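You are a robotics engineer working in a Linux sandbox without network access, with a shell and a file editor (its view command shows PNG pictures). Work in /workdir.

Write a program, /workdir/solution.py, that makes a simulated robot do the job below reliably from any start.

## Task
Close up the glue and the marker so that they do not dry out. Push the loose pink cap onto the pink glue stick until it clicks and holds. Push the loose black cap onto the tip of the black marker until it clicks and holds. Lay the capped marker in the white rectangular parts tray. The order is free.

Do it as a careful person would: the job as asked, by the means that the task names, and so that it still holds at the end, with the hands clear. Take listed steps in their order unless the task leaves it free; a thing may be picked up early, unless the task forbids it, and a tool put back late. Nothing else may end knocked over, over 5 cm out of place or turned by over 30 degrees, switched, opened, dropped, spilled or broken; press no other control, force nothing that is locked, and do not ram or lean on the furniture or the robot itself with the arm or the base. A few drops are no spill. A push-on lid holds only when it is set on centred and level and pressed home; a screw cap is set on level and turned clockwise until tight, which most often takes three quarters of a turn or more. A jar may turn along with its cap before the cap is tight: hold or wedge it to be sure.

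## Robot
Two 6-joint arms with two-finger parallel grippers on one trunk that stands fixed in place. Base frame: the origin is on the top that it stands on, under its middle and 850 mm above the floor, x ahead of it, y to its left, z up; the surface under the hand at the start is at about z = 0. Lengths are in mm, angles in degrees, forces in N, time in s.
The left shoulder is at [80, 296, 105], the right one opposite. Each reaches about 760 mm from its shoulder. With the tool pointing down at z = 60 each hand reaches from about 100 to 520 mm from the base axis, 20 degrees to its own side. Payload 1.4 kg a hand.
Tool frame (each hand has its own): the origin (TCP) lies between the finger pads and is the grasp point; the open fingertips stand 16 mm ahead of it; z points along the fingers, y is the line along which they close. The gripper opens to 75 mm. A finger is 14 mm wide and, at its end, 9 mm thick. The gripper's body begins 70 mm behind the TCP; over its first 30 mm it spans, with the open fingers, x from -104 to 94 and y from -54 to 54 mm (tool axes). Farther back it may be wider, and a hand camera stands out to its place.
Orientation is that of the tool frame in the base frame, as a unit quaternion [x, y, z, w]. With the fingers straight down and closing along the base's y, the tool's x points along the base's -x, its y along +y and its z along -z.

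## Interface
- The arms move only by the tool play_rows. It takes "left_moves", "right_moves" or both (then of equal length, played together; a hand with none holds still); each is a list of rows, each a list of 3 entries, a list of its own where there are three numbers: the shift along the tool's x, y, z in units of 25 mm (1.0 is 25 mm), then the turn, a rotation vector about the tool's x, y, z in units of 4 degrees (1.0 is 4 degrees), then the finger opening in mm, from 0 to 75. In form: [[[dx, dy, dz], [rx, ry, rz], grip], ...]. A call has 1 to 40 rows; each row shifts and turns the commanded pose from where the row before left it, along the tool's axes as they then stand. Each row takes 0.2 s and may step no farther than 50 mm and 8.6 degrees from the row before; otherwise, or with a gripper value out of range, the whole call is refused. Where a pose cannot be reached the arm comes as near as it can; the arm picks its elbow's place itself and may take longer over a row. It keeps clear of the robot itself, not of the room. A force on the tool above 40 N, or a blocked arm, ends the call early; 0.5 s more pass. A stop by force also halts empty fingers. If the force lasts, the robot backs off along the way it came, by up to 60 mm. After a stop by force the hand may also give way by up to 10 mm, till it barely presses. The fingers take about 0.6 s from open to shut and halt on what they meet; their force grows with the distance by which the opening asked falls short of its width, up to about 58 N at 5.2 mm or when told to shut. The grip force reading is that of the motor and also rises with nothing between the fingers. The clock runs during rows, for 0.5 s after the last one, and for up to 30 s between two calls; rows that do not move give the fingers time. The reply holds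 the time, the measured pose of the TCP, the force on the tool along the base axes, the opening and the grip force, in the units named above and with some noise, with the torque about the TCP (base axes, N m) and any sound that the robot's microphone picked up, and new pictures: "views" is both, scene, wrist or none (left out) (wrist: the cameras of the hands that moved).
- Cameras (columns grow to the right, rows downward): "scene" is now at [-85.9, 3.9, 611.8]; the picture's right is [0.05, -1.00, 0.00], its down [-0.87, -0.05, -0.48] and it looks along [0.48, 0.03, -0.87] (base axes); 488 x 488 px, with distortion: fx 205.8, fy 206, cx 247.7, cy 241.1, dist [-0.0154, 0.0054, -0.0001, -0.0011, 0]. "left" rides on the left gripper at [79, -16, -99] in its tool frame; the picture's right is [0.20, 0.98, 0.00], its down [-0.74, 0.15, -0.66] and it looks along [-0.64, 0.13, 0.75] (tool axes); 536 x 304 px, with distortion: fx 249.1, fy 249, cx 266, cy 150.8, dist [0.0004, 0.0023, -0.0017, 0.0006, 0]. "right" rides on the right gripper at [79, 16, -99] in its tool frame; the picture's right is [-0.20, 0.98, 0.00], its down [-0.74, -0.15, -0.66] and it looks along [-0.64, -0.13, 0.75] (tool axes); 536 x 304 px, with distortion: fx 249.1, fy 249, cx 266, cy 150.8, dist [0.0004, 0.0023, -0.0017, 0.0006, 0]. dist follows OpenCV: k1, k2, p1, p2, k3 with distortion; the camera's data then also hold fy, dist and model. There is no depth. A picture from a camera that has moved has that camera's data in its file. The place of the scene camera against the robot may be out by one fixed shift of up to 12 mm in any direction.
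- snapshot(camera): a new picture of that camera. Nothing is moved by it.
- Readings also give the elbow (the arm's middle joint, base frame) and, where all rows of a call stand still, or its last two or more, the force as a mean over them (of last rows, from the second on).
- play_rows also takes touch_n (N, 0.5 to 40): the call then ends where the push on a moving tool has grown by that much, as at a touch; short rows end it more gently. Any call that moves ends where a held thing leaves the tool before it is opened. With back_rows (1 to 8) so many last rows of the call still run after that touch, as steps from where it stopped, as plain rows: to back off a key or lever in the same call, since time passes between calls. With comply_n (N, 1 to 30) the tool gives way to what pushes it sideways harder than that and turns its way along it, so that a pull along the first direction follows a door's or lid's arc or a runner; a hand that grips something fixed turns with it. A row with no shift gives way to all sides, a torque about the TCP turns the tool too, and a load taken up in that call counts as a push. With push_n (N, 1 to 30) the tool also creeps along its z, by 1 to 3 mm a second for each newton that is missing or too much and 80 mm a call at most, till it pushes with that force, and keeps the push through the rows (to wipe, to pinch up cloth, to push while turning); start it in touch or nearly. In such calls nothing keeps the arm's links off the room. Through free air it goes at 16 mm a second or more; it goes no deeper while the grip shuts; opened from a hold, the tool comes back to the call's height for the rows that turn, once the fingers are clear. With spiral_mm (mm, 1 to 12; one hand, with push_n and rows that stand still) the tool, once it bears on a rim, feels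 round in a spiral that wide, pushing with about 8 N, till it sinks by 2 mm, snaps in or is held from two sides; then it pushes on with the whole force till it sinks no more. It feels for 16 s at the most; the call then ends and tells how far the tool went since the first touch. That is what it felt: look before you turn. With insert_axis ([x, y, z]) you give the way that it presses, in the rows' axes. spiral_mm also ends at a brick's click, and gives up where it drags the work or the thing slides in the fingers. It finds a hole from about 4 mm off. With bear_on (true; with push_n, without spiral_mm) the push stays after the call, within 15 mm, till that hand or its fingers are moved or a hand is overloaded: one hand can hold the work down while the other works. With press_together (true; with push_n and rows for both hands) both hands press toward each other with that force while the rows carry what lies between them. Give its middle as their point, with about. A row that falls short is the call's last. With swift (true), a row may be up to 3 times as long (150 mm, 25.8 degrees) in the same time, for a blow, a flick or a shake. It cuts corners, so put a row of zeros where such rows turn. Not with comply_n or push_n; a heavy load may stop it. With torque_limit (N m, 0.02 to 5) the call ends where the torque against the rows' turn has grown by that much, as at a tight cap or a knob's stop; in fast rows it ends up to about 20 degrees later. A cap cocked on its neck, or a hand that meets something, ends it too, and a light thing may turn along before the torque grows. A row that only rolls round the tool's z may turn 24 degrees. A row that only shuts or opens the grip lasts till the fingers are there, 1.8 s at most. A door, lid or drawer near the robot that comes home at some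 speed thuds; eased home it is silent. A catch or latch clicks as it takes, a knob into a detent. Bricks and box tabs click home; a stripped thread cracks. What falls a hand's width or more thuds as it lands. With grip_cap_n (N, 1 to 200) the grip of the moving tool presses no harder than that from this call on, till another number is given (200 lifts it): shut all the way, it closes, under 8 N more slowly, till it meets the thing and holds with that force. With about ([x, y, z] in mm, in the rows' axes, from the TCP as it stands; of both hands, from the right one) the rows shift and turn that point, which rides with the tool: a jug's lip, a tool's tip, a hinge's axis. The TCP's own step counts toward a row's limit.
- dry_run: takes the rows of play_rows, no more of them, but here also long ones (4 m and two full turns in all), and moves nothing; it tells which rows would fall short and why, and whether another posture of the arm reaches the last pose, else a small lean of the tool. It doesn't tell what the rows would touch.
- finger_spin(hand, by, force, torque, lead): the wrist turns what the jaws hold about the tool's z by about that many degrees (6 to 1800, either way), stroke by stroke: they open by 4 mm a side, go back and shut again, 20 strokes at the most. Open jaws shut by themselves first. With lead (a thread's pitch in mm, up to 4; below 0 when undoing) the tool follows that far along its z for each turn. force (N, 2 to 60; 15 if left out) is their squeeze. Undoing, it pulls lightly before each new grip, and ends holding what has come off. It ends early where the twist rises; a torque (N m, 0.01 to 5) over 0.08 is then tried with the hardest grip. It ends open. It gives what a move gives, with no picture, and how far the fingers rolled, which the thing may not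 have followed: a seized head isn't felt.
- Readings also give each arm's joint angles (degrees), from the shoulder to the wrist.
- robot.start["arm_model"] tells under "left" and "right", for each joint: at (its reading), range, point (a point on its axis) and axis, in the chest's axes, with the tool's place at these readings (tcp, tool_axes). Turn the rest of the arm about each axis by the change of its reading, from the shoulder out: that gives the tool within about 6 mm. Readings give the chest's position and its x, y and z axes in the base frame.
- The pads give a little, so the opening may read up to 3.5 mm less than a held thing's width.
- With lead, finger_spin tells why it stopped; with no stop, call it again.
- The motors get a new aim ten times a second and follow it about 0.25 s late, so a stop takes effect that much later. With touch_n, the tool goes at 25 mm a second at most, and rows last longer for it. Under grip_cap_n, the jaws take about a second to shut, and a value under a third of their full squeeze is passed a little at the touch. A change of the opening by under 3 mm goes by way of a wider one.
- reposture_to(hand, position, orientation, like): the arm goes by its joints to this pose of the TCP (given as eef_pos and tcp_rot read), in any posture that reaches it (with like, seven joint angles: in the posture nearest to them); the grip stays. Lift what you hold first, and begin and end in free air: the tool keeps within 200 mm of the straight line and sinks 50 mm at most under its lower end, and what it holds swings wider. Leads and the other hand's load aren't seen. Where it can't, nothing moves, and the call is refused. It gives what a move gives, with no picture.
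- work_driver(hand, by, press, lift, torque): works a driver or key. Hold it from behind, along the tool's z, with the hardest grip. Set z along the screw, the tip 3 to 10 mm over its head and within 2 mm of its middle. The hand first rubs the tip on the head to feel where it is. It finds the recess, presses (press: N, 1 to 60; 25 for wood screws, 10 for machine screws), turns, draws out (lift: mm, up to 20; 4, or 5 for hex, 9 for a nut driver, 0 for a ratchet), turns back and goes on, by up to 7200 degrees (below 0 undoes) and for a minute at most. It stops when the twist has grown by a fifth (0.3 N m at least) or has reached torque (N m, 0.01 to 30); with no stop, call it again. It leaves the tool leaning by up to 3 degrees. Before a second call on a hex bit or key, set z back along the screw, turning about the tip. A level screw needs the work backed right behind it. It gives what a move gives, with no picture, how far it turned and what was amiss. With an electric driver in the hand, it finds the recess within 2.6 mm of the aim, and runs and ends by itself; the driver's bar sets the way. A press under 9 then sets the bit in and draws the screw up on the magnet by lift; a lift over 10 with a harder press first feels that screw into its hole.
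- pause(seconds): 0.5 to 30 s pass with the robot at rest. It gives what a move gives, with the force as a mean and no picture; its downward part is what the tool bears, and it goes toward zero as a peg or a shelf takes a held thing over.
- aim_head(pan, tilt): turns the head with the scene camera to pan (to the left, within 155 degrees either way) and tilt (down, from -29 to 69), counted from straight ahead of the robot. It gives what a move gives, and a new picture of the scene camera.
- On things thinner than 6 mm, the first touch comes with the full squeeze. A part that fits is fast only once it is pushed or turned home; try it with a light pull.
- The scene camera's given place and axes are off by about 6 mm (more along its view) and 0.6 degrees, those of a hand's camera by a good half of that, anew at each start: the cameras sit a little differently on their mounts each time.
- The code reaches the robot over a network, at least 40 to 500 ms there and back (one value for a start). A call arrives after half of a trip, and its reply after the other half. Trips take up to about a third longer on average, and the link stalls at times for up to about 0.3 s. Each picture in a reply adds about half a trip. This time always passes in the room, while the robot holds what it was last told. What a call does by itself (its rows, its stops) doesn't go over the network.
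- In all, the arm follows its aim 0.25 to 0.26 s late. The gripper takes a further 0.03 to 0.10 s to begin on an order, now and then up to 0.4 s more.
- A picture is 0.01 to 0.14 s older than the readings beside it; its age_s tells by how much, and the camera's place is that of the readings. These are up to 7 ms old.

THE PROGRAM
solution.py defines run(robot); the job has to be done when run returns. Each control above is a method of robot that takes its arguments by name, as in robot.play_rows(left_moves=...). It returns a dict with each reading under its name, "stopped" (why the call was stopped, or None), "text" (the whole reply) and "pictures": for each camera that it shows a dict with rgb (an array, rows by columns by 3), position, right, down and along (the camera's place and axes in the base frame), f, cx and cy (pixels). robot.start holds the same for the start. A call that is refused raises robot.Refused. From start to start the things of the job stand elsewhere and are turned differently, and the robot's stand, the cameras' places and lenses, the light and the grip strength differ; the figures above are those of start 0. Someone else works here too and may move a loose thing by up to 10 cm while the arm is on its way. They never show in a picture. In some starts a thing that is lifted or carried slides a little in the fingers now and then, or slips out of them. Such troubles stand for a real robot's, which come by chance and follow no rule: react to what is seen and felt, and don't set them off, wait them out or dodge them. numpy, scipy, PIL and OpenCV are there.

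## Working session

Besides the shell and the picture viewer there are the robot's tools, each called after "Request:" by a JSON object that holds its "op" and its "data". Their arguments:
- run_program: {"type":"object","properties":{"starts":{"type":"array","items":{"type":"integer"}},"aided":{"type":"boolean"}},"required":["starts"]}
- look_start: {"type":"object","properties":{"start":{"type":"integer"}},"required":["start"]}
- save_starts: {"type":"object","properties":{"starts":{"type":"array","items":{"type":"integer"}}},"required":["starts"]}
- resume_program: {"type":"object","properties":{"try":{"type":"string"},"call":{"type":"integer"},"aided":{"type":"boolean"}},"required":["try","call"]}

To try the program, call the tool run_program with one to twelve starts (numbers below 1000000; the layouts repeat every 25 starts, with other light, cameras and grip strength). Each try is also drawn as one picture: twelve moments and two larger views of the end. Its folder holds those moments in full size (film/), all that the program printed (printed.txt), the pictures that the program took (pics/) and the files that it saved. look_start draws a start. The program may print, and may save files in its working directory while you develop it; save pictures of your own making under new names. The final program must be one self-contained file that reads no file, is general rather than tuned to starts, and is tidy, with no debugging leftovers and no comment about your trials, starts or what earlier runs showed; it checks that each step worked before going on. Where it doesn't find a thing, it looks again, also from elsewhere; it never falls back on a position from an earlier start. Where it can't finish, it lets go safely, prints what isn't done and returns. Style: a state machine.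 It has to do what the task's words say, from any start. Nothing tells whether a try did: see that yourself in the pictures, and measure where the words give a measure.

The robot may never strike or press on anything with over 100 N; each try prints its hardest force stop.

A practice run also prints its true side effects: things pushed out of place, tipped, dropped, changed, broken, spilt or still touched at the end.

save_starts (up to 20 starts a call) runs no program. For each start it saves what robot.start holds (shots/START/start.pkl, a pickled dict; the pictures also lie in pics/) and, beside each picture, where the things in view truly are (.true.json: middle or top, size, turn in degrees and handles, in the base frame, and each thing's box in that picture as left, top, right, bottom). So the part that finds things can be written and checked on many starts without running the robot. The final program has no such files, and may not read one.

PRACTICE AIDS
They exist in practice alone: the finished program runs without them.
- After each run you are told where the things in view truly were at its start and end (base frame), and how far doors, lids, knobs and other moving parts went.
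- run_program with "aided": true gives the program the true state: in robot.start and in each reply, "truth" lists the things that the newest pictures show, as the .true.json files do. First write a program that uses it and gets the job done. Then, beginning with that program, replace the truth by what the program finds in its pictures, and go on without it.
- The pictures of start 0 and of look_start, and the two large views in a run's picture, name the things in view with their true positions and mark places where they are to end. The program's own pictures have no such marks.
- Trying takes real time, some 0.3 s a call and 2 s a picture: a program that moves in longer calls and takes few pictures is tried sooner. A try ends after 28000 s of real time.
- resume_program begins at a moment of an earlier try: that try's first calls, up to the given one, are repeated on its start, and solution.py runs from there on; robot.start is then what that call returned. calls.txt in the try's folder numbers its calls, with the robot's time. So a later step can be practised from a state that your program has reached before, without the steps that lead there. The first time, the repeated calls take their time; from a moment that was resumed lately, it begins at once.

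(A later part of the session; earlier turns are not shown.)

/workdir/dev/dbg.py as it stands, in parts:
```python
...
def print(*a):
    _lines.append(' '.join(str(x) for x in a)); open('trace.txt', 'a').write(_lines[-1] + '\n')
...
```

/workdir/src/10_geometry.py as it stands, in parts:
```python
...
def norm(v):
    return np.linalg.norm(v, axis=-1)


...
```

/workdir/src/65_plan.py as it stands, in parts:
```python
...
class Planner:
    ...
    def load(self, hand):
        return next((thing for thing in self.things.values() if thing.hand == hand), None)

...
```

Request:
{"op": "run_program", "data": {"starts": [1000,1001,1002,1003,1004,1005,1006,1007,1008,1009,1010,1011], "aided": false}}

```text
start 1000: the program ran to its end; ended at 482 s after 289 calls; force stops 0; side effects: none; picture: runs/040_start1000/film.png
truly, at the start (base frame, mm): glue stick middle [336.0, 17.0, 44.0], turned -61.0 degrees; marker middle [290.0, 129.0, 8.0], turned 0.0 degrees; piece tray top [470.0, 57.0, 6.0], turned 178.0 degrees; coffee spoon middle [445.0, 343.0, 93.0], turned -111.0 degrees; marker cap middle [320.0, 191.0, 18.0], turned -90.0 degrees; suction tool middle [525.0, -358.0, 60.0], turned -152.0 degrees; cup lid middle [457.0, 390.0, 120.0], turned -100.0 degrees; stepped puzzle piece middle [411.0, -162.0, 3.0], turned -174.0 degrees; lid stopper middle [438.0, 398.0, 132.0], turned to 0.0 degrees (shut 0.0, open 80.0); cup pallet middle [250.0, -355.0, 25.0], turned -90.0 degrees; cup middle [452.0, 382.0, 76.0], turned -100.0 degrees; puzzle tray middle [470.0, 57.0, 8.0], turned 178.0 degrees; puzzle tile middle [435.0, -109.0, 3.0], turned -84.0 degrees; glue cap middle [270.0, -140.0, 19.0], turned -90.0 degrees; lid stopper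 middle [555.0, 379.0, 132.0], turned to 0.0 degrees (shut 0.0, open 80.0); coffee spoon middle [596.0, 352.0, 93.0], turned -67.0 degrees
truly, at the end (base frame, mm): glue stick middle [337.0, 18.0, 44.0], turned -61.0 degrees; marker middle [479.0, 48.0, 14.0], turned 119.0 degrees; piece tray top [470.0, 57.0, 6.0], turned 178.0 degrees; cup pallet middle [250.0, -355.0, 25.0], turned -90.0 degrees; coffee spoon middle [445.0, 343.0, 93.0], turned -111.0 degrees; lid stopper middle [438.0, 398.0, 132.0], turned to 0.0 degrees (shut 0.0, open 80.0); cup lid middle [457.0, 390.0, 120.0], turned -100.0 degrees; cup middle [452.0, 382.0, 76.0], turned -100.0 degrees; cup lid middle [451.0, 494.0, 120.0], turned 141.0 degrees; lid stopper middle [460.0, 513.0, 132.0], turned to 0.0 degrees (shut 0.0, open 80.0); stepped puzzle piece middle [411.0, -162.0, 3.0], turned -174.0 degrees; suction tool middle [525.0, -358.0, 60.0], turned -152.0 degrees; lid stopper middle [555.0, 379.0, 132.0], turned to 0.0 degrees (shut 0.0, open 80.0); glue cap middle [337.0, 18.0, 85.0], turned -30.0 degrees; cup pallet middle [510.0, 444.0, 26.0], turned -90.0 degrees; cup lid middle [570.0, 393.0, 120.0], turned -54.0 degrees
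truly, parts that move: lid stopper turns from 0 (shut) to 80 (open) degrees: 0 at the start, 0 to 0 on the way, 0 at the end; lid stopper turns from 0 (shut) to 80 (open) degrees: 0 at the start, 0 to 0 on the way, 0 at the end; lid stopper turns from 0 (shut) to 80 (open) degrees: 0 at the start, 0 to 0 on the way, 0 at the end; lid stopper turns from 0 (shut) to 80 (open) degrees: 0 at the start, 0 to 0 on the way, 0 at the end
PICK: the marker is not where it was expected

start 1001: the program ran to its end; ended at 495 s after 217 calls; force stops 0; side effects: none; picture: runs/040_start1001/film.png
truly, at the start (base frame, mm): glue stick middle [197.0, 53.0, 44.0], turned -48.0 degrees; marker middle [290.0, 179.0, 8.0], turned 0.0 degrees; piece tray top [538.0, 108.0, 4.0], turned 159.0 degrees; coffee spoon middle [445.0, 393.0, 93.0], turned -111.0 degrees; suction tool middle [525.0, -308.0, 60.0], turned -152.0 degrees; marker cap middle [320.0, 241.0, 18.0], turned -90.0 degrees; cup lid middle [457.0, 440.0, 120.0], turned -100.0 degrees; lid stopper middle [438.0, 448.0, 132.0], turned to 0.0 degrees (shut 0.0, open 80.0); cup middle [452.0, 432.0, 76.0], turned -100.0 degrees; cup pallet middle [250.0, -305.0, 25.0], turned -90.0 degrees; lid stopper middle [555.0, 429.0, 132.0], turned to 0.0 degrees (shut 0.0, open 80.0); cup lid middle [570.0, 443.0, 120.0], turned -54.0 degrees; stepped puzzle piece middle [411.0, -112.0, 3.0], turned -174.0 degrees; coffee spoon middle [596.0, 402.0, 93.0], turned -67.0 degrees; cup middle [573.0, 434.0, 76.0], turned -54.0 degrees; cup pallet middle [510.0, 494.0, 26.0], turned -90.0 degrees
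truly, at the end (base frame, mm): glue stick middle [197.0, 55.0, 44.0], turned -48.0 degrees; marker middle [541.0, 100.0, 12.0], turned 35.0 degrees; piece tray top [535.0, 106.0, 4.0], turned 159.0 degrees; cup pallet middle [250.0, -305.0, 25.0], turned -90.0 degrees; coffee spoon middle [445.0, 393.0, 93.0], turned -111.0 degrees; lid stopper middle [438.0, 448.0, 132.0], turned to 0.0 degrees (shut 0.0, open 80.0); cup lid middle [457.0, 440.0, 120.0], turned -100.0 degrees; cup middle [452.0, 432.0, 76.0], turned -100.0 degrees; glue cap middle [197.0, 55.0, 85.0], turned -45.0 degrees; suction tool middle [525.0, -308.0, 60.0], turned -152.0 degrees; cup lid middle [451.0, 544.0, 120.0], turned 141.0 degrees; stepped puzzle piece middle [411.0, -112.0, 3.0], turned -174.0 degrees; lid stopper middle [460.0, 563.0, 132.0], turned to 0.0 degrees (shut 0.0, open 80.0); lid stopper middle [555.0, 429.0, 132.0], turned to 0.0 degrees (shut 0.0, open 80.0); cup pallet middle [510.0, 494.0, 26.0], turned -90.0 degrees; cup lid middle [570.0, 443.0, 120.0], turned -54.0 degrees
truly, parts that move: lid stopper turns from 0 (shut) to 80 (open) degrees: 0 at the start, 0 to 0 on the way, 0 at the end; lid stopper turns from 0 (shut) to 80 (open) degrees: 0 at the start, 0 to 0 on the way, 0 at the end; lid stopper turns from 0 (shut) to 80 (open) degrees: 0 at the start, 0 to 0 on the way, 0 at the end; lid stopper turns from 0 (shut) to 80 (open) degrees: 0 at the start, 0 to 0 on the way, 0 at the end

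start 1002: the program ran to its end; ended at 421 s after 244 calls; force stops 0; side effects: none; picture: runs/040_start1002/film.png
truly, at the start (base frame, mm): glue stick middle [291.0, 39.0, 44.0], turned 74.0 degrees; marker middle [290.0, 129.0, 8.0], turned 0.0 degrees; piece tray top [497.0, 194.0, 4.0], turned -6.0 degrees; marker cap middle [320.0, 191.0, 18.0], turned -90.0 degrees; coffee spoon middle [445.0, 343.0, 93.0], turned -111.0 degrees; suction tool middle [525.0, -358.0, 60.0], turned -152.0 degrees; puzzle tray middle [497.0, 194.0, 6.0], turned -6.0 degrees; cup lid middle [457.0, 390.0, 120.0], turned -100.0 degrees; stepped puzzle piece middle [411.0, -162.0, 3.0], turned -174.0 degrees; lid stopper middle [438.0, 398.0, 132.0], turned to 0.0 degrees (shut 0.0, open 80.0); cup middle [452.0, 382.0, 76.0], turned -100.0 degrees; cup pallet middle [250.0, -355.0, 25.0], turned -90.0 degrees; puzzle tile middle [435.0, -109.0, 3.0], turned -84.0 degrees; lid stopper middle [555.0, 379.0, 132.0], turned to 0.0 degrees (shut 0.0, open 80.0); glue cap middle [270.0, -140.0, 19.0], turned -90.0 degrees; cup lid middle [570.0, 393.0, 120.0], turned -54.0 degrees
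truly, at the end (base frame, mm): glue stick middle [291.0, 40.0, 44.0], turned 75.0 degrees; marker middle [504.0, 189.0, 14.0], turned 53.0 degrees; piece tray top [497.0, 194.0, 4.0], turned -6.0 degrees; cup pallet middle [250.0, -355.0, 25.0], turned -90.0 degrees; coffee spoon middle [445.0, 343.0, 93.0], turned -111.0 degrees; lid stopper middle [438.0, 398.0, 132.0], turned to 0.0 degrees (shut 0.0, open 80.0); cup lid middle [457.0, 390.0, 120.0], turned -100.0 degrees; cup middle [452.0, 382.0, 76.0], turned -100.0 degrees; cup lid middle [451.0, 494.0, 120.0], turned 141.0 degrees; stepped puzzle piece middle [411.0, -162.0, 3.0], turned -174.0 degrees; lid stopper middle [460.0, 513.0, 132.0], turned to 0.0 degrees (shut 0.0, open 80.0); glue cap middle [291.0, 40.0, 85.0], turned -25.0 degrees; marker cap middle [463.0, 221.0, 14.0], turned -38.0 degrees; suction tool middle [525.0, -358.0, 60.0], turned -152.0 degrees; lid stopper middle [555.0, 379.0, 132.0], turned to 0.0 degrees (shut 0.0, open 80.0); cup pallet middle [510.0, 444.0, 26.0], turned -90.0 degrees
truly, parts that move: lid stopper turns from 0 (shut) to 80 (open) degrees: 0 at the start, 0 to 0 on the way, 0 at the end; lid stopper turns from 0 (shut) to 80 (open) degrees: 0 at the start, 0 to 0 on the way, 0 at the end; lid stopper turns from 0 (shut) to 80 (open) degrees: 0 at the start, 0 to 0 on the way, 0 at the end; lid stopper turns from 0 (shut) to 80 (open) degrees: 0 at the start, 0 to 0 on the way, 0 at the end

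start 1003: the program ran to its end; ended at 341 s after 175 calls; force stops 0; side effects: none; picture: runs/040_start1003/film.png
truly, at the start (base frame, mm): glue stick middle [282.0, -82.0, 44.0], turned 154.0 degrees; marker middle [290.0, 79.0, 8.0], turned 0.0 degrees; piece tray top [541.0, 150.0, 4.0], turned 26.0 degrees; cup lid middle [457.0, 340.0, 120.0], turned -100.0 degrees; lid stopper middle [438.0, 348.0, 132.0], turned to 0.0 degrees (shut 0.0, open 80.0); cup middle [452.0, 332.0, 76.0], turned -100.0 degrees; stepped puzzle piece middle [411.0, -212.0, 3.0], turned -174.0 degrees; marker cap middle [320.0, 141.0, 18.0], turned -90.0 degrees; suction tool middle [525.0, -408.0, 60.0], turned -152.0 degrees; puzzle tile middle [435.0, -159.0, 3.0], turned -84.0 degrees; glue cap middle [270.0, -190.0, 19.0], turned -90.0 degrees; lid stopper middle [555.0, 329.0, 132.0], turned to 0.0 degrees (shut 0.0, open 80.0); cup pallet middle [250.0, -405.0, 25.0], turned -90.0 degrees; puzzle tray middle [541.0, 150.0, 6.0], turned 26.0 degrees; cup lid middle [570.0, 343.0, 120.0], turned -54.0 degrees; L-shaped puzzle piece middle [399.0, -114.0, 3.0], turned -172.0 degrees
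truly, at the end (base frame, mm): glue stick middle [283.0, -81.0, 44.0], turned 154.0 degrees; marker middle [548.0, 156.0, 14.0], turned 149.0 degrees; piece tray top [541.0, 150.0, 4.0], turned 26.0 degrees; cup pallet middle [250.0, -405.0, 25.0], turned -90.0 degrees; lid stopper middle [438.0, 348.0, 132.0], turned to 0.0 degrees (shut 0.0, open 80.0); coffee spoon middle [445.0, 293.0, 93.0], turned -111.0 degrees; cup lid middle [457.0, 340.0, 120.0], turned -100.0 degrees; cup middle [452.0, 332.0, 76.0], turned -100.0 degrees; cup lid middle [451.0, 444.0, 120.0], turned 141.0 degrees; glue cap middle [283.0, -81.0, 85.0], turned 7.0 degrees; lid stopper middle [460.0, 463.0, 132.0], turned to 0.0 degrees (shut 0.0, open 80.0); cup middle [446.0, 452.0, 76.0], turned 141.0 degrees; stepped puzzle piece middle [411.0, -212.0, 3.0], turned -174.0 degrees; puzzle tile middle [435.0, -159.0, 3.0], turned -84.0 degrees; L-shaped puzzle piece middle [399.0, -114.0, 3.0], turned -172.0 degrees; suction tool middle [525.0, -408.0, 60.0], turned -152.0 degrees
truly, parts that move: lid stopper turns from 0 (shut) to 80 (open) degrees: 0 at the start, 0 to 0 on the way, 0 at the end; lid stopper turns from 0 (shut) to 80 (open) degrees: 0 at the start, 0 to 0 on the way, 0 at the end; lid stopper turns from 0 (shut) to 80 (open) degrees: 0 at the start, 0 to 0 on the way, 0 at the end; lid stopper turns from 0 (shut) to 80 (open) degrees: 0 at the start, 0 to 0 on the way, 0 at the end

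start 1004: the program ran to its end; ended at 364 s after 192 calls; force stops 0; side effects: none; picture: runs/040_start1004/film.png
truly, at the start (base frame, mm): glue stick middle [159.0, 36.0, 44.0], turned -120.0 degrees; marker middle [290.0, 129.0, 8.0], turned 0.0 degrees; piece tray top [556.0, 65.0, 6.0], turned -156.0 degrees; coffee spoon middle [445.0, 343.0, 93.0], turned -111.0 degrees; marker cap middle [320.0, 191.0, 18.0], turned -90.0 degrees; suction tool middle [525.0, -358.0, 60.0], turned -152.0 degrees; cup lid middle [457.0, 390.0, 120.0], turned -100.0 degrees; lid stopper middle [438.0, 398.0, 132.0], turned to 0.0 degrees (shut 0.0, open 80.0); stepped puzzle piece middle [411.0, -162.0, 3.0], turned -174.0 degrees; cup middle [452.0, 382.0, 76.0], turned -100.0 degrees; cup pallet middle [250.0, -355.0, 25.0], turned -90.0 degrees; lid stopper middle [555.0, 379.0, 132.0], turned to 0.0 degrees (shut 0.0, open 80.0); puzzle tile middle [435.0, -109.0, 3.0], turned -84.0 degrees; glue cap middle [270.0, -140.0, 19.0], turned -90.0 degrees; coffee spoon middle [596.0, 352.0, 93.0], turned -67.0 degrees; cup lid middle [570.0, 393.0, 120.0], turned -54.0 degrees
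truly, at the end (base frame, mm): glue stick middle [159.0, 36.0, 44.0], turned -120.0 degrees; marker middle [564.0, 67.0, 14.0], turned 148.0 degrees; piece tray top [556.0, 65.0, 6.0], turned -155.0 degrees; cup pallet middle [250.0, -355.0, 25.0], turned -90.0 degrees; coffee spoon middle [445.0, 343.0, 93.0], turned -111.0 degrees; lid stopper middle [438.0, 398.0, 132.0], turned to 0.0 degrees (shut 0.0, open 80.0); cup lid middle [457.0, 390.0, 120.0], turned -100.0 degrees; cup middle [452.0, 382.0, 76.0], turned -100.0 degrees; cup lid middle [451.0, 494.0, 120.0], turned 141.0 degrees; stepped puzzle piece middle [411.0, -162.0, 3.0], turned -174.0 degrees; lid stopper middle [460.0, 513.0, 132.0], turned to 0.0 degrees (shut 0.0, open 80.0); glue cap middle [159.0, 36.0, 85.0], turned -40.0 degrees; suction tool middle [525.0, -358.0, 60.0], turned -152.0 degrees; lid stopper middle [555.0, 379.0, 132.0], turned to 0.0 degrees (shut 0.0, open 80.0); cup pallet middle [510.0, 444.0, 26.0], turned -90.0 degrees; puzzle tile middle [435.0, -109.0, 3.0], turned -84.0 degrees
truly, parts that move: lid stopper turns from 0 (shut) to 80 (open) degrees: 0 at the start, 0 to 0 on the way, 0 at the end; lid stopper turns from 0 (shut) to 80 (open) degrees: 0 at the start, 0 to 0 on the way, 0 at the end; lid stopper turns from 0 (shut) to 80 (open) degrees: 0 at the start, 0 to 0 on the way, 0 at the end; lid stopper turns from 0 (shut) to 80 (open) degrees: 0 at the start, 0 to 0 on the way, 0 at the end
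PICK: the marker is not where it was expected

start 1005: the program ran to its end; ended at 454 s after 206 calls; force stops 0; side effects: none; picture: runs/040_start1005/film.png
truly, at the start (base frame, mm): glue stick middle [182.0, -41.0, 44.0], turned -88.0 degrees; marker middle [290.0, 79.0, 8.0], turned 0.0 degrees; piece tray top [435.0, 108.0, 6.0], turned -142.0 degrees; cup lid middle [457.0, 340.0, 120.0], turned -100.0 degrees; lid stopper middle [438.0, 348.0, 132.0], turned to 0.0 degrees (shut 0.0, open 80.0); cup middle [452.0, 332.0, 76.0], turned -100.0 degrees; stepped puzzle piece middle [411.0, -212.0, 3.0], turned -174.0 degrees; marker cap middle [320.0, 141.0, 18.0], turned -90.0 degrees; puzzle tray middle [435.0, 108.0, 8.0], turned -142.0 degrees; suction tool middle [525.0, -408.0, 60.0], turned -152.0 degrees; puzzle tile middle [435.0, -159.0, 3.0], turned -84.0 degrees; lid stopper middle [555.0, 329.0, 132.0], turned to 0.0 degrees (shut 0.0, open 80.0); glue cap middle [270.0, -190.0, 19.0], turned -90.0 degrees; cup pallet middle [250.0, -405.0, 25.0], turned -90.0 degrees; cup lid middle [570.0, 343.0, 120.0], turned -54.0 degrees; cup middle [573.0, 334.0, 76.0], turned -54.0 degrees
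truly, at the end (base frame, mm): glue stick middle [185.0, -39.0, 44.0], turned -88.0 degrees; marker middle [415.0, 105.0, 14.0], turned -20.0 degrees; piece tray top [432.0, 110.0, 6.0], turned -141.0 degrees; cup pallet middle [250.0, -405.0, 25.0], turned -90.0 degrees; lid stopper middle [438.0, 348.0, 132.0], turned to 0.0 degrees (shut 0.0, open 80.0); coffee spoon middle [445.0, 293.0, 93.0], turned -111.0 degrees; cup lid middle [457.0, 340.0, 120.0], turned -100.0 degrees; cup middle [452.0, 332.0, 76.0], turned -100.0 degrees; cup lid middle [451.0, 444.0, 120.0], turned 141.0 degrees; lid stopper middle [460.0, 463.0, 132.0], turned to 0.0 degrees (shut 0.0, open 80.0); cup middle [446.0, 452.0, 76.0], turned 141.0 degrees; stepped puzzle piece middle [411.0, -212.0, 3.0], turned -174.0 degrees; glue cap middle [185.0, -39.0, 85.0], turned -42.0 degrees; marker cap middle [433.0, 154.0, 13.0], turned -22.0 degrees; puzzle tile middle [435.0, -159.0, 3.0], turned -84.0 degrees; cup pallet middle [510.0, 394.0, 26.0], turned -90.0 degrees
truly, parts that move: lid stopper turns from 0 (shut) to 80 (open) degrees: 0 at the start, 0 to 0 on the way, 0 at the end; lid stopper turns from 0 (shut) to 80 (open) degrees: 0 at the start, 0 to 0 on the way, 0 at the end; lid stopper turns from 0 (shut) to 80 (open) degrees: 0 at the start, 0 to 0 on the way, 0 at the end; lid stopper turns from 0 (shut) to 80 (open) degrees: 0 at the start, 0 to 0 on the way, 0 at the end
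PICK: the marker is not where it was expected

start 1006: the program ran to its end; ended at 374 s after 190 calls; force stops 0; side effects: none; picture: runs/040_start1006/film.png
truly, at the start (base frame, mm): glue stick middle [303.0, -30.0, 44.0], turned -14.0 degrees; marker middle [290.0, 129.0, 8.0], turned 0.0 degrees; piece tray top [554.0, 145.0, 4.0], turned -100.0 degrees; coffee spoon middle [445.0, 343.0, 93.0], turned -111.0 degrees; marker cap middle [320.0, 191.0, 18.0], turned -90.0 degrees; suction tool middle [525.0, -358.0, 60.0], turned -152.0 degrees; cup lid middle [457.0, 390.0, 120.0], turned -100.0 degrees; stepped puzzle piece middle [411.0, -162.0, 3.0], turned -174.0 degrees; lid stopper middle [438.0, 398.0, 132.0], turned to 0.0 degrees (shut 0.0, open 80.0); cup middle [452.0, 382.0, 76.0], turned -100.0 degrees; cup pallet middle [250.0, -355.0, 25.0], turned -90.0 degrees; puzzle tray middle [554.0, 145.0, 6.0], turned -100.0 degrees; puzzle tile middle [435.0, -109.0, 3.0], turned -84.0 degrees; lid stopper middle [555.0, 379.0, 132.0], turned to 0.0 degrees (shut 0.0, open 80.0); glue cap middle [270.0, -140.0, 19.0], turned -90.0 degrees; cup lid middle [570.0, 393.0, 120.0], turned -54.0 degrees
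truly, at the end (base frame, mm): glue stick middle [304.0, -29.0, 44.0], turned -14.0 degrees; marker middle [556.0, 150.0, 12.0], turned -38.0 degrees; piece tray top [554.0, 144.0, 4.0], turned -100.0 degrees; cup pallet middle [250.0, -355.0, 25.0], turned -90.0 degrees; lid stopper middle [438.0, 398.0, 132.0], turned to 0.0 degrees (shut 0.0, open 80.0); coffee spoon middle [445.0, 343.0, 93.0], turned -111.0 degrees; cup lid middle [457.0, 390.0, 120.0], turned -100.0 degrees; cup middle [452.0, 382.0, 76.0], turned -100.0 degrees; cup lid middle [451.0, 494.0, 120.0], turned 141.0 degrees; stepped puzzle piece middle [411.0, -162.0, 3.0], turned -174.0 degrees; lid stopper middle [460.0, 513.0, 132.0], turned to 0.0 degrees (shut 0.0, open 80.0); glue cap middle [304.0, -29.0, 85.0], turned -22.0 degrees; suction tool middle [525.0, -358.0, 60.0], turned -152.0 degrees; lid stopper middle [555.0, 379.0, 132.0], turned to 0.0 degrees (shut 0.0, open 80.0); puzzle tile middle [435.0, -109.0, 3.0], turned -84.0 degrees; cup pallet middle [510.0, 444.0, 26.0], turned -90.0 degrees
truly, parts that move: lid stopper turns from 0 (shut) to 80 (open) degrees: 0 at the start, 0 to 0 on the way, 0 at the end; lid stopper turns from 0 (shut) to 80 (open) degrees: 0 at the start, 0 to 0 on the way, 0 at the end; lid stopper turns from 0 (shut) to 80 (open) degrees: 0 at the start, 0 to 0 on the way, 0 at the end; lid stopper turns from 0 (shut) to 80 (open) degrees: 0 at the start, 0 to 0 on the way, 0 at the end

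start 1007: the program ran to its end; ended at 312 s after 165 calls; force stops 0; side effects: none; picture: runs/040_start1007/film.png
truly, at the start (base frame, mm): glue stick middle [201.0, 16.0, 44.0], turned -45.0 degrees; marker middle [290.0, 129.0, 8.0], turned 0.0 degrees; piece tray top [577.0, 163.0, 4.0], turned -173.0 degrees; coffee spoon middle [445.0, 343.0, 93.0], turned -111.0 degrees; marker cap middle [320.0, 191.0, 18.0], turned -90.0 degrees; suction tool middle [525.0, -358.0, 60.0], turned -152.0 degrees; cup lid middle [457.0, 390.0, 120.0], turned -100.0 degrees; stepped puzzle piece middle [411.0, -162.0, 3.0], turned -174.0 degrees; lid stopper middle [438.0, 398.0, 132.0], turned to 0.0 degrees (shut 0.0, open 80.0); cup pallet middle [250.0, -355.0, 25.0], turned -90.0 degrees; cup middle [452.0, 382.0, 76.0], turned -100.0 degrees; puzzle tile middle [435.0, -109.0, 3.0], turned -84.0 degrees; glue cap middle [270.0, -140.0, 19.0], turned -90.0 degrees; lid stopper middle [555.0, 379.0, 132.0], turned to 0.0 degrees (shut 0.0, open 80.0); puzzle tray middle [577.0, 163.0, 6.0], turned -173.0 degrees; coffee spoon middle [596.0, 352.0, 93.0], turned -67.0 degrees
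truly, at the end (base frame, mm): glue stick middle [201.0, 17.0, 44.0], turned -45.0 degrees; marker middle [571.0, 155.0, 12.0], turned 127.0 degrees; piece tray top [571.0, 161.0, 4.0], turned -175.0 degrees; cup pallet middle [250.0, -355.0, 25.0], turned -90.0 degrees; lid stopper middle [438.0, 398.0, 132.0], turned to 0.0 degrees (shut 0.0, open 80.0); coffee spoon middle [445.0, 343.0, 93.0], turned -111.0 degrees; cup lid middle [457.0, 390.0, 120.0], turned -100.0 degrees; cup middle [452.0, 382.0, 76.0], turned -100.0 degrees; cup lid middle [451.0, 494.0, 120.0], turned 141.0 degrees; lid stopper middle [460.0, 513.0, 132.0], turned to 0.0 degrees (shut 0.0, open 80.0); stepped puzzle piece middle [411.0, -162.0, 3.0], turned -174.0 degrees; suction tool middle [525.0, -358.0, 60.0], turned -152.0 degrees; glue cap middle [201.0, 17.0, 85.0], turned -12.0 degrees; lid stopper middle [555.0, 379.0, 132.0], turned to 0.0 degrees (shut 0.0, open 80.0); cup pallet middle [510.0, 444.0, 26.0], turned -90.0 degrees; puzzle tile middle [435.0, -109.0, 3.0], turned -84.0 degrees
truly, parts that move: lid stopper turns from 0 (shut) to 80 (open) degrees: 0 at the start, 0 to 0 on the way, 0 at the end; lid stopper turns from 0 (shut) to 80 (open) degrees: 0 at the start, 0 to 0 on the way, 0 at the end; lid stopper turns from 0 (shut) to 80 (open) degrees: 0 at the start, 0 to 0 on the way, 0 at the end; lid stopper turns from 0 (shut) to 80 (open) degrees: 0 at the start, 0 to 0 on the way, 0 at the end

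start 1008: the program ran to its end; ended at 427 s after 213 calls; force stops 0; side effects: none; picture: runs/040_start1008/film.png
truly, at the start (base frame, mm): glue stick middle [309.0, 33.0, 44.0], turned 144.0 degrees; marker middle [290.0, 179.0, 8.0], turned 0.0 degrees; piece tray top [441.0, 264.0, 6.0], turned 117.0 degrees; coffee spoon middle [445.0, 393.0, 93.0], turned -111.0 degrees; puzzle tray middle [441.0, 264.0, 8.0], turned 117.0 degrees; suction tool middle [525.0, -308.0, 60.0], turned -152.0 degrees; marker cap middle [320.0, 241.0, 18.0], turned -90.0 degrees; cup lid middle [457.0, 440.0, 120.0], turned -100.0 degrees; lid stopper middle [438.0, 448.0, 132.0], turned to 0.0 degrees (shut 0.0, open 80.0); cup middle [452.0, 432.0, 76.0], turned -100.0 degrees; cup pallet middle [250.0, -305.0, 25.0], turned -90.0 degrees; lid stopper middle [555.0, 429.0, 132.0], turned to 0.0 degrees (shut 0.0, open 80.0); stepped puzzle piece middle [411.0, -112.0, 3.0], turned -174.0 degrees; cup lid middle [570.0, 443.0, 120.0], turned -54.0 degrees; coffee spoon middle [596.0, 402.0, 93.0], turned -67.0 degrees; cup middle [573.0, 434.0, 76.0], turned -54.0 degrees
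truly, at the end (base frame, mm): glue stick middle [309.0, 34.0, 44.0], turned 143.0 degrees; marker middle [452.0, 267.0, 14.0], turned 176.0 degrees; piece tray top [441.0, 264.0, 6.0], turned 117.0 degrees; cup pallet middle [250.0, -305.0, 25.0], turned -90.0 degrees; coffee spoon middle [445.0, 393.0, 93.0], turned -111.0 degrees; lid stopper middle [438.0, 448.0, 132.0], turned to 0.0 degrees (shut 0.0, open 80.0); cup lid middle [457.0, 440.0, 120.0], turned -100.0 degrees; cup middle [452.0, 432.0, 76.0], turned -100.0 degrees; puzzle tray middle [441.0, 264.0, 8.0], turned 117.0 degrees; marker cap middle [452.0, 215.0, 12.0], turned -180.0 degrees; suction tool middle [525.0, -308.0, 60.0], turned -152.0 degrees; cup lid middle [451.0, 544.0, 120.0], turned 141.0 degrees; glue cap middle [309.0, 34.0, 85.0], turned -16.0 degrees; stepped puzzle piece middle [411.0, -112.0, 3.0], turned -174.0 degrees; lid stopper middle [460.0, 563.0, 132.0], turned to 0.0 degrees (shut 0.0, open 80.0); lid stopper middle [555.0, 429.0, 132.0], turned to 0.0 degrees (shut 0.0, open 80.0)
truly, parts that move: lid stopper turns from 0 (shut) to 80 (open) degrees: 0 at the start, 0 to 0 on the way, 0 at the end; lid stopper turns from 0 (shut) to 80 (open) degrees: 0 at the start, 0 to 0 on the way, 0 at the end; lid stopper turns from 0 (shut) to 80 (open) degrees: 0 at the start, 0 to 0 on the way, 0 at the end; lid stopper turns from 0 (shut) to 80 (open) degrees: 0 at the start, 0 to 0 on the way, 0 at the end
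PICK: the marker is not where it was expected

start 1009: the program ran to its end; ended at 365 s after 184 calls; force stops 0; side effects: none; picture: runs/040_start1009/film.png
truly, at the start (base frame, mm): glue stick middle [320.0, 62.0, 44.0], turned -97.0 degrees; marker middle [290.0, 179.0, 8.0], turned 0.0 degrees; piece tray top [506.0, 122.0, 4.0], turned 168.0 degrees; coffee spoon middle [445.0, 393.0, 93.0], turned -111.0 degrees; marker cap middle [320.0, 241.0, 18.0], turned -90.0 degrees; suction tool middle [525.0, -308.0, 60.0], turned -152.0 degrees; cup lid middle [457.0, 440.0, 120.0], turned -100.0 degrees; lid stopper middle [438.0, 448.0, 132.0], turned to 0.0 degrees (shut 0.0, open 80.0); cup middle [452.0, 432.0, 76.0], turned -100.0 degrees; cup pallet middle [250.0, -305.0, 25.0], turned -90.0 degrees; lid stopper middle [555.0, 429.0, 132.0], turned to 0.0 degrees (shut 0.0, open 80.0); cup lid middle [570.0, 443.0, 120.0], turned -54.0 degrees; stepped puzzle piece middle [411.0, -112.0, 3.0], turned -174.0 degrees; puzzle tray middle [506.0, 122.0, 6.0], turned 168.0 degrees; cup pallet middle [510.0, 494.0, 26.0], turned -90.0 degrees; cup lid middle [451.0, 544.0, 120.0], turned 141.0 degrees
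truly, at the end (base frame, mm): glue stick middle [320.0, 61.0, 44.0], turned -97.0 degrees; marker middle [511.0, 115.0, 12.0], turned 47.0 degrees; piece tray top [504.0, 118.0, 4.0], turned 167.0 degrees; cup pallet middle [250.0, -305.0, 25.0], turned -90.0 degrees; coffee spoon middle [445.0, 393.0, 93.0], turned -111.0 degrees; cup lid middle [457.0, 440.0, 120.0], turned -100.0 degrees; cup middle [452.0, 432.0, 76.0], turned -100.0 degrees; glue cap middle [320.0, 61.0, 85.0], turned -48.0 degrees; cup lid middle [451.0, 544.0, 120.0], turned 141.0 degrees; suction tool middle [525.0, -308.0, 60.0], turned -152.0 degrees; stepped puzzle piece middle [411.0, -112.0, 3.0], turned -174.0 degrees; marker cap middle [472.0, 151.0, 14.0], turned 48.0 degrees; lid stopper middle [555.0, 429.0, 132.0], turned to 0.0 degrees (shut 0.0, open 80.0); cup pallet middle [510.0, 494.0, 26.0], turned -90.0 degrees; cup lid middle [570.0, 443.0, 120.0], turned -54.0 degrees; cup middle [573.0, 434.0, 76.0], turned -54.0 degrees
truly, parts that move: lid stopper turns from 0 (shut) to 80 (open) degrees: 0 at the start, 0 to 0 on the way, 0 at the end; lid stopper turns from 0 (shut) to 80 (open) degrees: 0 at the start, 0 to 0 on the way, 0 at the end; lid stopper turns from 0 (shut) to 80 (open) degrees: 0 at the start, 0 to 0 on the way, 0 at the end; lid stopper turns from 0 (shut) to 80 (open) degrees: 0 at the start, 0 to 0 on the way, 0 at the end

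start 1010: the program ran to its end; ended at 462 s after 241 calls; force stops 1, the hardest at 46 N; side effects: none; picture: runs/040_start1010/film.png
truly, at the start (base frame, mm): glue stick middle [162.0, -138.0, 44.0], turned 10.0 degrees; marker middle [290.0, 129.0, 8.0], turned 0.0 degrees; piece tray top [572.0, 100.0, 6.0], turned 20.0 degrees; coffee spoon middle [445.0, 343.0, 93.0], turned -111.0 degrees; lid stopper middle [438.0, 398.0, 132.0], turned to 0.0 degrees (shut 0.0, open 80.0); cup lid middle [457.0, 390.0, 120.0], turned -100.0 degrees; cup middle [452.0, 382.0, 76.0], turned -100.0 degrees; suction tool middle [525.0, -358.0, 60.0], turned -152.0 degrees; lid stopper middle [555.0, 379.0, 132.0], turned to 0.0 degrees (shut 0.0, open 80.0); marker cap middle [320.0, 191.0, 18.0], turned -90.0 degrees; stepped puzzle piece middle [411.0, -162.0, 3.0], turned -174.0 degrees; cup pallet middle [250.0, -355.0, 25.0], turned -90.0 degrees; cup lid middle [570.0, 393.0, 120.0], turned -54.0 degrees; cup middle [573.0, 384.0, 76.0], turned -54.0 degrees; cup lid middle [451.0, 494.0, 120.0], turned 141.0 degrees; coffee spoon middle [596.0, 352.0, 93.0], turned -67.0 degrees
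truly, at the end (base frame, mm): glue stick middle [166.0, -137.0, 44.0], turned 11.0 degrees; marker middle [563.0, 113.0, 14.0], turned -40.0 degrees; piece tray top [571.0, 100.0, 6.0], turned 20.0 degrees; cup pallet middle [250.0, -355.0, 25.0], turned -90.0 degrees; glue cap middle [166.0, -137.0, 85.0], turned -66.0 degrees; lid stopper middle [438.0, 398.0, 132.0], turned to 0.0 degrees (shut 0.0, open 80.0); coffee spoon middle [445.0, 343.0, 93.0], turned -111.0 degrees; cup lid middle [457.0, 390.0, 120.0], turned -100.0 degrees; cup middle [452.0, 382.0, 76.0], turned -100.0 degrees; cup lid middle [451.0, 494.0, 120.0], turned 141.0 degrees; stepped puzzle piece middle [411.0, -162.0, 3.0], turned -174.0 degrees; lid stopper middle [460.0, 513.0, 132.0], turned to 0.0 degrees (shut 0.0, open 80.0); suction tool middle [525.0, -358.0, 60.0], turned -152.0 degrees; lid stopper middle [555.0, 379.0, 132.0], turned to 0.0 degrees (shut 0.0, open 80.0); cup pallet middle [510.0, 444.0, 26.0], turned -90.0 degrees; puzzle tile middle [435.0, -109.0, 3.0], turned -84.0 degrees
truly, parts that move: lid stopper turns from 0 (shut) to 80 (open) degrees: 0 at the start, 0 to 0 on the way, 0 at the end; lid stopper turns from 0 (shut) to 80 (open) degrees: 0 at the start, 0 to 0 on the way, 0 at the end; lid stopper turns from 0 (shut) to 80 (open) degrees: 0 at the start, 0 to 0 on the way, 0 at the end; lid stopper turns from 0 (shut) to 80 (open) degrees: 0 at the start, 0 to 0 on the way, 0 at the end
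PRESS: a move ended early (stopped in row 3 (right hand): the force on the tool passed its limit at 46 N (the readings are from after the stop); the commanded pose is now the measured one)

start 1011: the program ran to its end; ended at 347 s after 211 calls; force stops 0; side effects: none; picture: runs/040_start1011/film.png
truly, at the start (base frame, mm): glue stick middle [157.0, -8.0, 44.0], turned 27.0 degrees; marker middle [290.0, 79.0, 8.0], turned 0.0 degrees; piece tray top [557.0, 88.0, 6.0], turned 28.0 degrees; coffee spoon middle [445.0, 293.0, 93.0], turned -111.0 degrees; lid stopper middle [438.0, 348.0, 132.0], turned to 0.0 degrees (shut 0.0, open 80.0); cup lid middle [457.0, 340.0, 120.0], turned -100.0 degrees; cup middle [452.0, 332.0, 76.0], turned -100.0 degrees; stepped puzzle piece middle [411.0, -212.0, 3.0], turned -174.0 degrees; cup lid middle [451.0, 444.0, 120.0], turned 141.0 degrees; lid stopper middle [555.0, 329.0, 132.0], turned to 0.0 degrees (shut 0.0, open 80.0); cup middle [446.0, 452.0, 76.0], turned 141.0 degrees; lid stopper middle [460.0, 463.0, 132.0], turned to 0.0 degrees (shut 0.0, open 80.0); cup lid middle [570.0, 343.0, 120.0], turned -54.0 degrees; suction tool middle [525.0, -408.0, 60.0], turned -152.0 degrees; coffee spoon middle [416.0, 477.0, 93.0], turned 128.0 degrees; cup pallet middle [510.0, 394.0, 26.0], turned -90.0 degrees
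truly, at the end (base frame, mm): glue stick middle [157.0, -7.0, 44.0], turned 27.0 degrees; marker middle [571.0, 90.0, 12.0], turned 150.0 degrees; piece tray top [556.0, 88.0, 4.0], turned 28.0 degrees; cup pallet middle [250.0, -405.0, 25.0], turned -90.0 degrees; lid stopper middle [438.0, 348.0, 132.0], turned to 0.0 degrees (shut 0.0, open 80.0); coffee spoon middle [445.0, 293.0, 93.0], turned -111.0 degrees; cup lid middle [457.0, 340.0, 120.0], turned -100.0 degrees; cup middle [452.0, 332.0, 76.0], turned -100.0 degrees; cup lid middle [451.0, 444.0, 120.0], turned 141.0 degrees; lid stopper middle [460.0, 463.0, 132.0], turned to 0.0 degrees (shut 0.0, open 80.0); stepped puzzle piece middle [411.0, -212.0, 3.0], turned -174.0 degrees; cup middle [446.0, 452.0, 76.0], turned 141.0 degrees; puzzle tile middle [435.0, -159.0, 3.0], turned -84.0 degrees; L-shaped puzzle piece middle [399.0, -114.0, 3.0], turned -172.0 degrees; suction tool middle [525.0, -408.0, 60.0], turned -152.0 degrees; glue cap middle [157.0, -7.0, 85.0], turned -33.0 degrees
truly, parts that move: lid stopper turns from 0 (shut) to 80 (open) degrees: 0 at the start, 0 to 0 on the way, 0 at the end; lid stopper turns from 0 (shut) to 80 (open) degrees: 0 at the start, 0 to 0 on the way, 0 at the end; lid stopper turns from 0 (shut) to 80 (open) degrees: 0 at the start, 0 to 0 on the way, 0 at the end; lid stopper turns from 0 (shut) to 80 (open) degrees: 0 at the start, 0 to 0 on the way, 0 at the end
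```

```bash
cd /workdir; cp -r src bak/src_040; cp solution.py bak/solution_040.py; ls runs/040_start1010; ls runs/040_start1010/pics | grep png | tr '\n' ' '; echo; tail -100 runs/040_start1010/calls.txt | cut -c1-160 | awk '{printf "%s; ", $0}'; cat runs/040_start1010/printed.txt
```

```text
calls.txt
film
film.png
pics
printed.txt
solution.py
000_left.png 000_right.png 000_scene.png 002_left.png 003_right.png 005_left.png 006_right.png 009_scene.png 012_left.png 016_left.png 021_left.png 027_left.png 032_right.png 036_right.png 042_right.png 048_right.png 053_right.png 062_right.png 068_left.png 069_right.png 073_left.png 074_right.png 078_left.png 079_right.png 082_left.png 083_right.png 088_left.png 089_right.png 092_left.png 093_right.png 098_left.png 099_right.png 106_left.png 107_right.png 114_left.png 115_right.png 118_left.png 119_right.png 121_left.png 122_right.png 124_left.png 125_right.png 127_left.png 129_right.png 134_left.png 135_right.png 139_left.png 140_right.png 147_left.png 150_left.png 160_left.png 164_right.png 167_right.png 172_right.png 177_right.png 181_left.png 182_right.png 185_left.png 186_right.png 189_left.png 190_right.png 192_left.png 193_right.png 199_left.png 200_right.png 205_left.png 206_right.png 212_scene.png 216_left.png 217_right.png 221_left.png 222_right.png 225_left.png 226_right.png 228_left.png 229_right.png 239_left.png 240_right.png 244_left.png 245_right.png 248_left.png 249_right.png 256_left.png 257_right.png 262_left.png 263_right.png 268_left.png 269_right.png 275_scene.png 
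142 291.1 s play_rows; 143 292.1 s play_rows; 144 293.1 s play_rows; 145 293.4 s snapshot; 146 294.7 s play_rows; 147 295.7 s play_rows; 148 296.9 s play_rows; 149 299.1 s play_rows; 150 299.4 s snapshot; 151 311.9 s play_rows; 152 319.8 s play_rows; 153 320.1 s snapshot; 154 320.6 s snapshot; 155 326.3 s play_rows; 156 327.3 s play_rows; 157 327.6 s snapshot; 158 328.1 s snapshot; 159 330.4 s play_rows; 160 330.8 s snapshot; 161 331.2 s snapshot; 162 333.2 s play_rows; 163 333.5 s snapshot; 164 333.9 s snapshot; 165 335.9 s play_rows; 166 336.9 s play_rows; 167 337.9 s play_rows; 168 338.9 s play_rows; 169 339.9 s play_rows; 170 340.2 s snapshot; 171 340.7 s snapshot; 172 342.9 s play_rows; 173 343.9 s play_rows; 174 345.0 s play_rows; 175 346.0 s play_rows; 176 346.3 s snapshot; 177 346.8 s snapshot; 178 349.1 s play_rows; 179 350.4 s play_rows; 180 352.5 s play_rows; 181 360.4 s play_rows; 182 360.8 s snapshot; 183 378.9 s play_rows; 184 388.0 s play_rows; 185 388.3 s snapshot; 186 388.8 s snapshot; 187 393.7 s play_rows; 188 394.7 s play_rows; 189 395.7 s play_rows; 190 396.0 s snapshot; 191 396.4 s snapshot; 192 398.5 s play_rows; 193 399.5 s play_rows; 194 399.8 s snapshot; 195 400.3 s snapshot; 196 402.1 s play_rows; 197 402.4 s snapshot; 198 402.8 s snapshot; 199 404.7 s play_rows; 200 405.7 s play_rows; 201 406.7 s play_rows; 202 407.7 s play_rows; 203 408.7 s play_rows; 204 409.7 s play_rows; 205 410.7 s play_rows; 206 411.7 s play_rows; 207 412.0 s snapshot; 208 412.5 s snapshot; 209 414.5 s play_rows; 210 415.7 s play_rows; 211 416.7 s play_rows; 212 417.0 s snapshot; 213 417.5 s snapshot; 214 419.4 s play_rows; 215 420.4 s play_rows; 216 420.7 s snapshot; 217 421.2 s snapshot; 218 423.1 s play_rows; 219 424.1 s play_rows; 220 425.1 s play_rows; 221 426.1 s play_rows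; 222 427.1 s play_rows; 223 428.1 s play_rows; 224 428.4 s snapshot; 225 428.8 s snapshot; 226 430.7 s play_rows; 227 431.7 s play_rows; 228 432.7 s play_rows; 229 433.0 s snapshot; 230 433.4 s snapshot; 231 436.1 s play_rows; 232 437.9 s play_rows; 233 439.7 s play_rows; 234 441.5 s play_rows; 235 441.8 s snapshot; 236 442.3 s snapshot; 237 444.4 s play_rows; 238 446.0 s play_rows; 239 454.3 s play_rows; 240 461.0 s play_rows; 241 461.3 s snapshot; PRESS: a move ended early (stopped in row 3 (right hand): the force on the tool passed its limit at 46 N (the readings are from after the stop); the commanded pose is now the measured one)
```

View /workdir/runs/040_start1010/film.png

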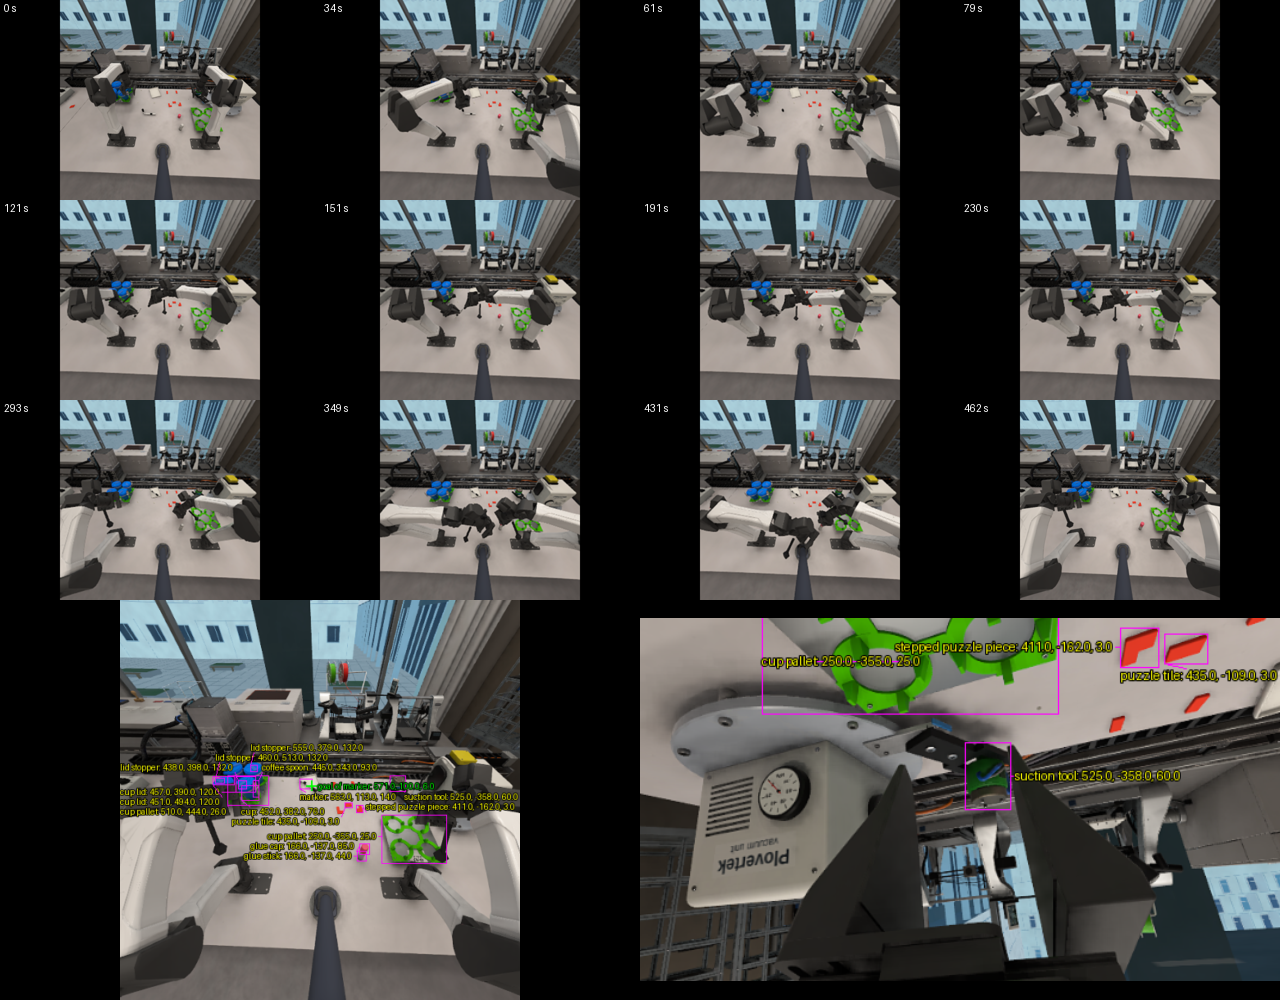

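```bash
cd /workdir; cat > dev/ends.py <<'E'
# montage of the last single hand picture that shows the tray (taken after laying), for each try of a run
import sys, glob, json, os, re, cv2, numpy as np
run=sys.argv[1]; tray=json.loads(sys.argv[2]); tiles=[]
for k,(x,y) in tray.items():
    d=f'/workdir/runs/{run}_start{k}/pics'; best=None
    for f in sorted(glob.glob(d+'/*_left.json')+glob.glob(d+'/*_right.json')):
        j=json.load(open(f)); R=np.array([j['right'],j['down'],j['along']]); p=R@(np.array([x,y,10])-j['position'])
        if p[2]<20: continue
        u=p[:2]/p[2]*j['f']+[j['cx'],j['cy']]; dist=np.linalg.norm(p)
        if 40<u[0]<500 and 20<u[1]<280 and dist<260 and -j['along'][2]>0.45 and np.hypot(*(np.array(j['position'][:2])-[x,y]))<190: best=(f,u)
    if not best: print('none',k); continue
    im=cv2.copyMakeBorder(cv2.imread(best[0][:-4]+'png'),200,200,200,200,0); u=(best[1]+200).astype(int)
    t=cv2.resize(im[u[1]-100:u[1]+100,u[0]-120:u[0]+120],None,fx=1.35,fy=1.35,interpolation=cv2.INTER_CUBIC)
    cv2.putText(t,k+' '+os.path.basename(best[0])[:5],(3,16),0,0.55,(0,255,255),2); tiles.append(t)
while len(tiles)%4: tiles.append(0*tiles[0])
cv2.imwrite('/tmp/ends.png',np.vstack([np.hstack(tiles[i:i+4]) for i in range(0,len(tiles),4)]))
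E
python dev/ends.py 040 '{"1000":[470,57],"1001":[535,106],"1002":[497,194],"1003":[541,150],"1004":[556,65],"1005":[432,110],"1006":[554,144],"1007":[571,161],"1008":[441,264],"1009":[504,118],"1010":[571,100],"1011":[556,88]}'
python - <<'E'
import cv2, numpy as np
d='/workdir/runs/040_start1010/pics/'
r=lambda n: cv2.imread(d+n+'.png')
cv2.imwrite('/tmp/a.png',np.vstack([np.hstack([r(a+'_left'),r(b+'_right')]) for a,b in (('199','200'),('205','206'),('268','269'))]))
E
```

```text
(no output)
```

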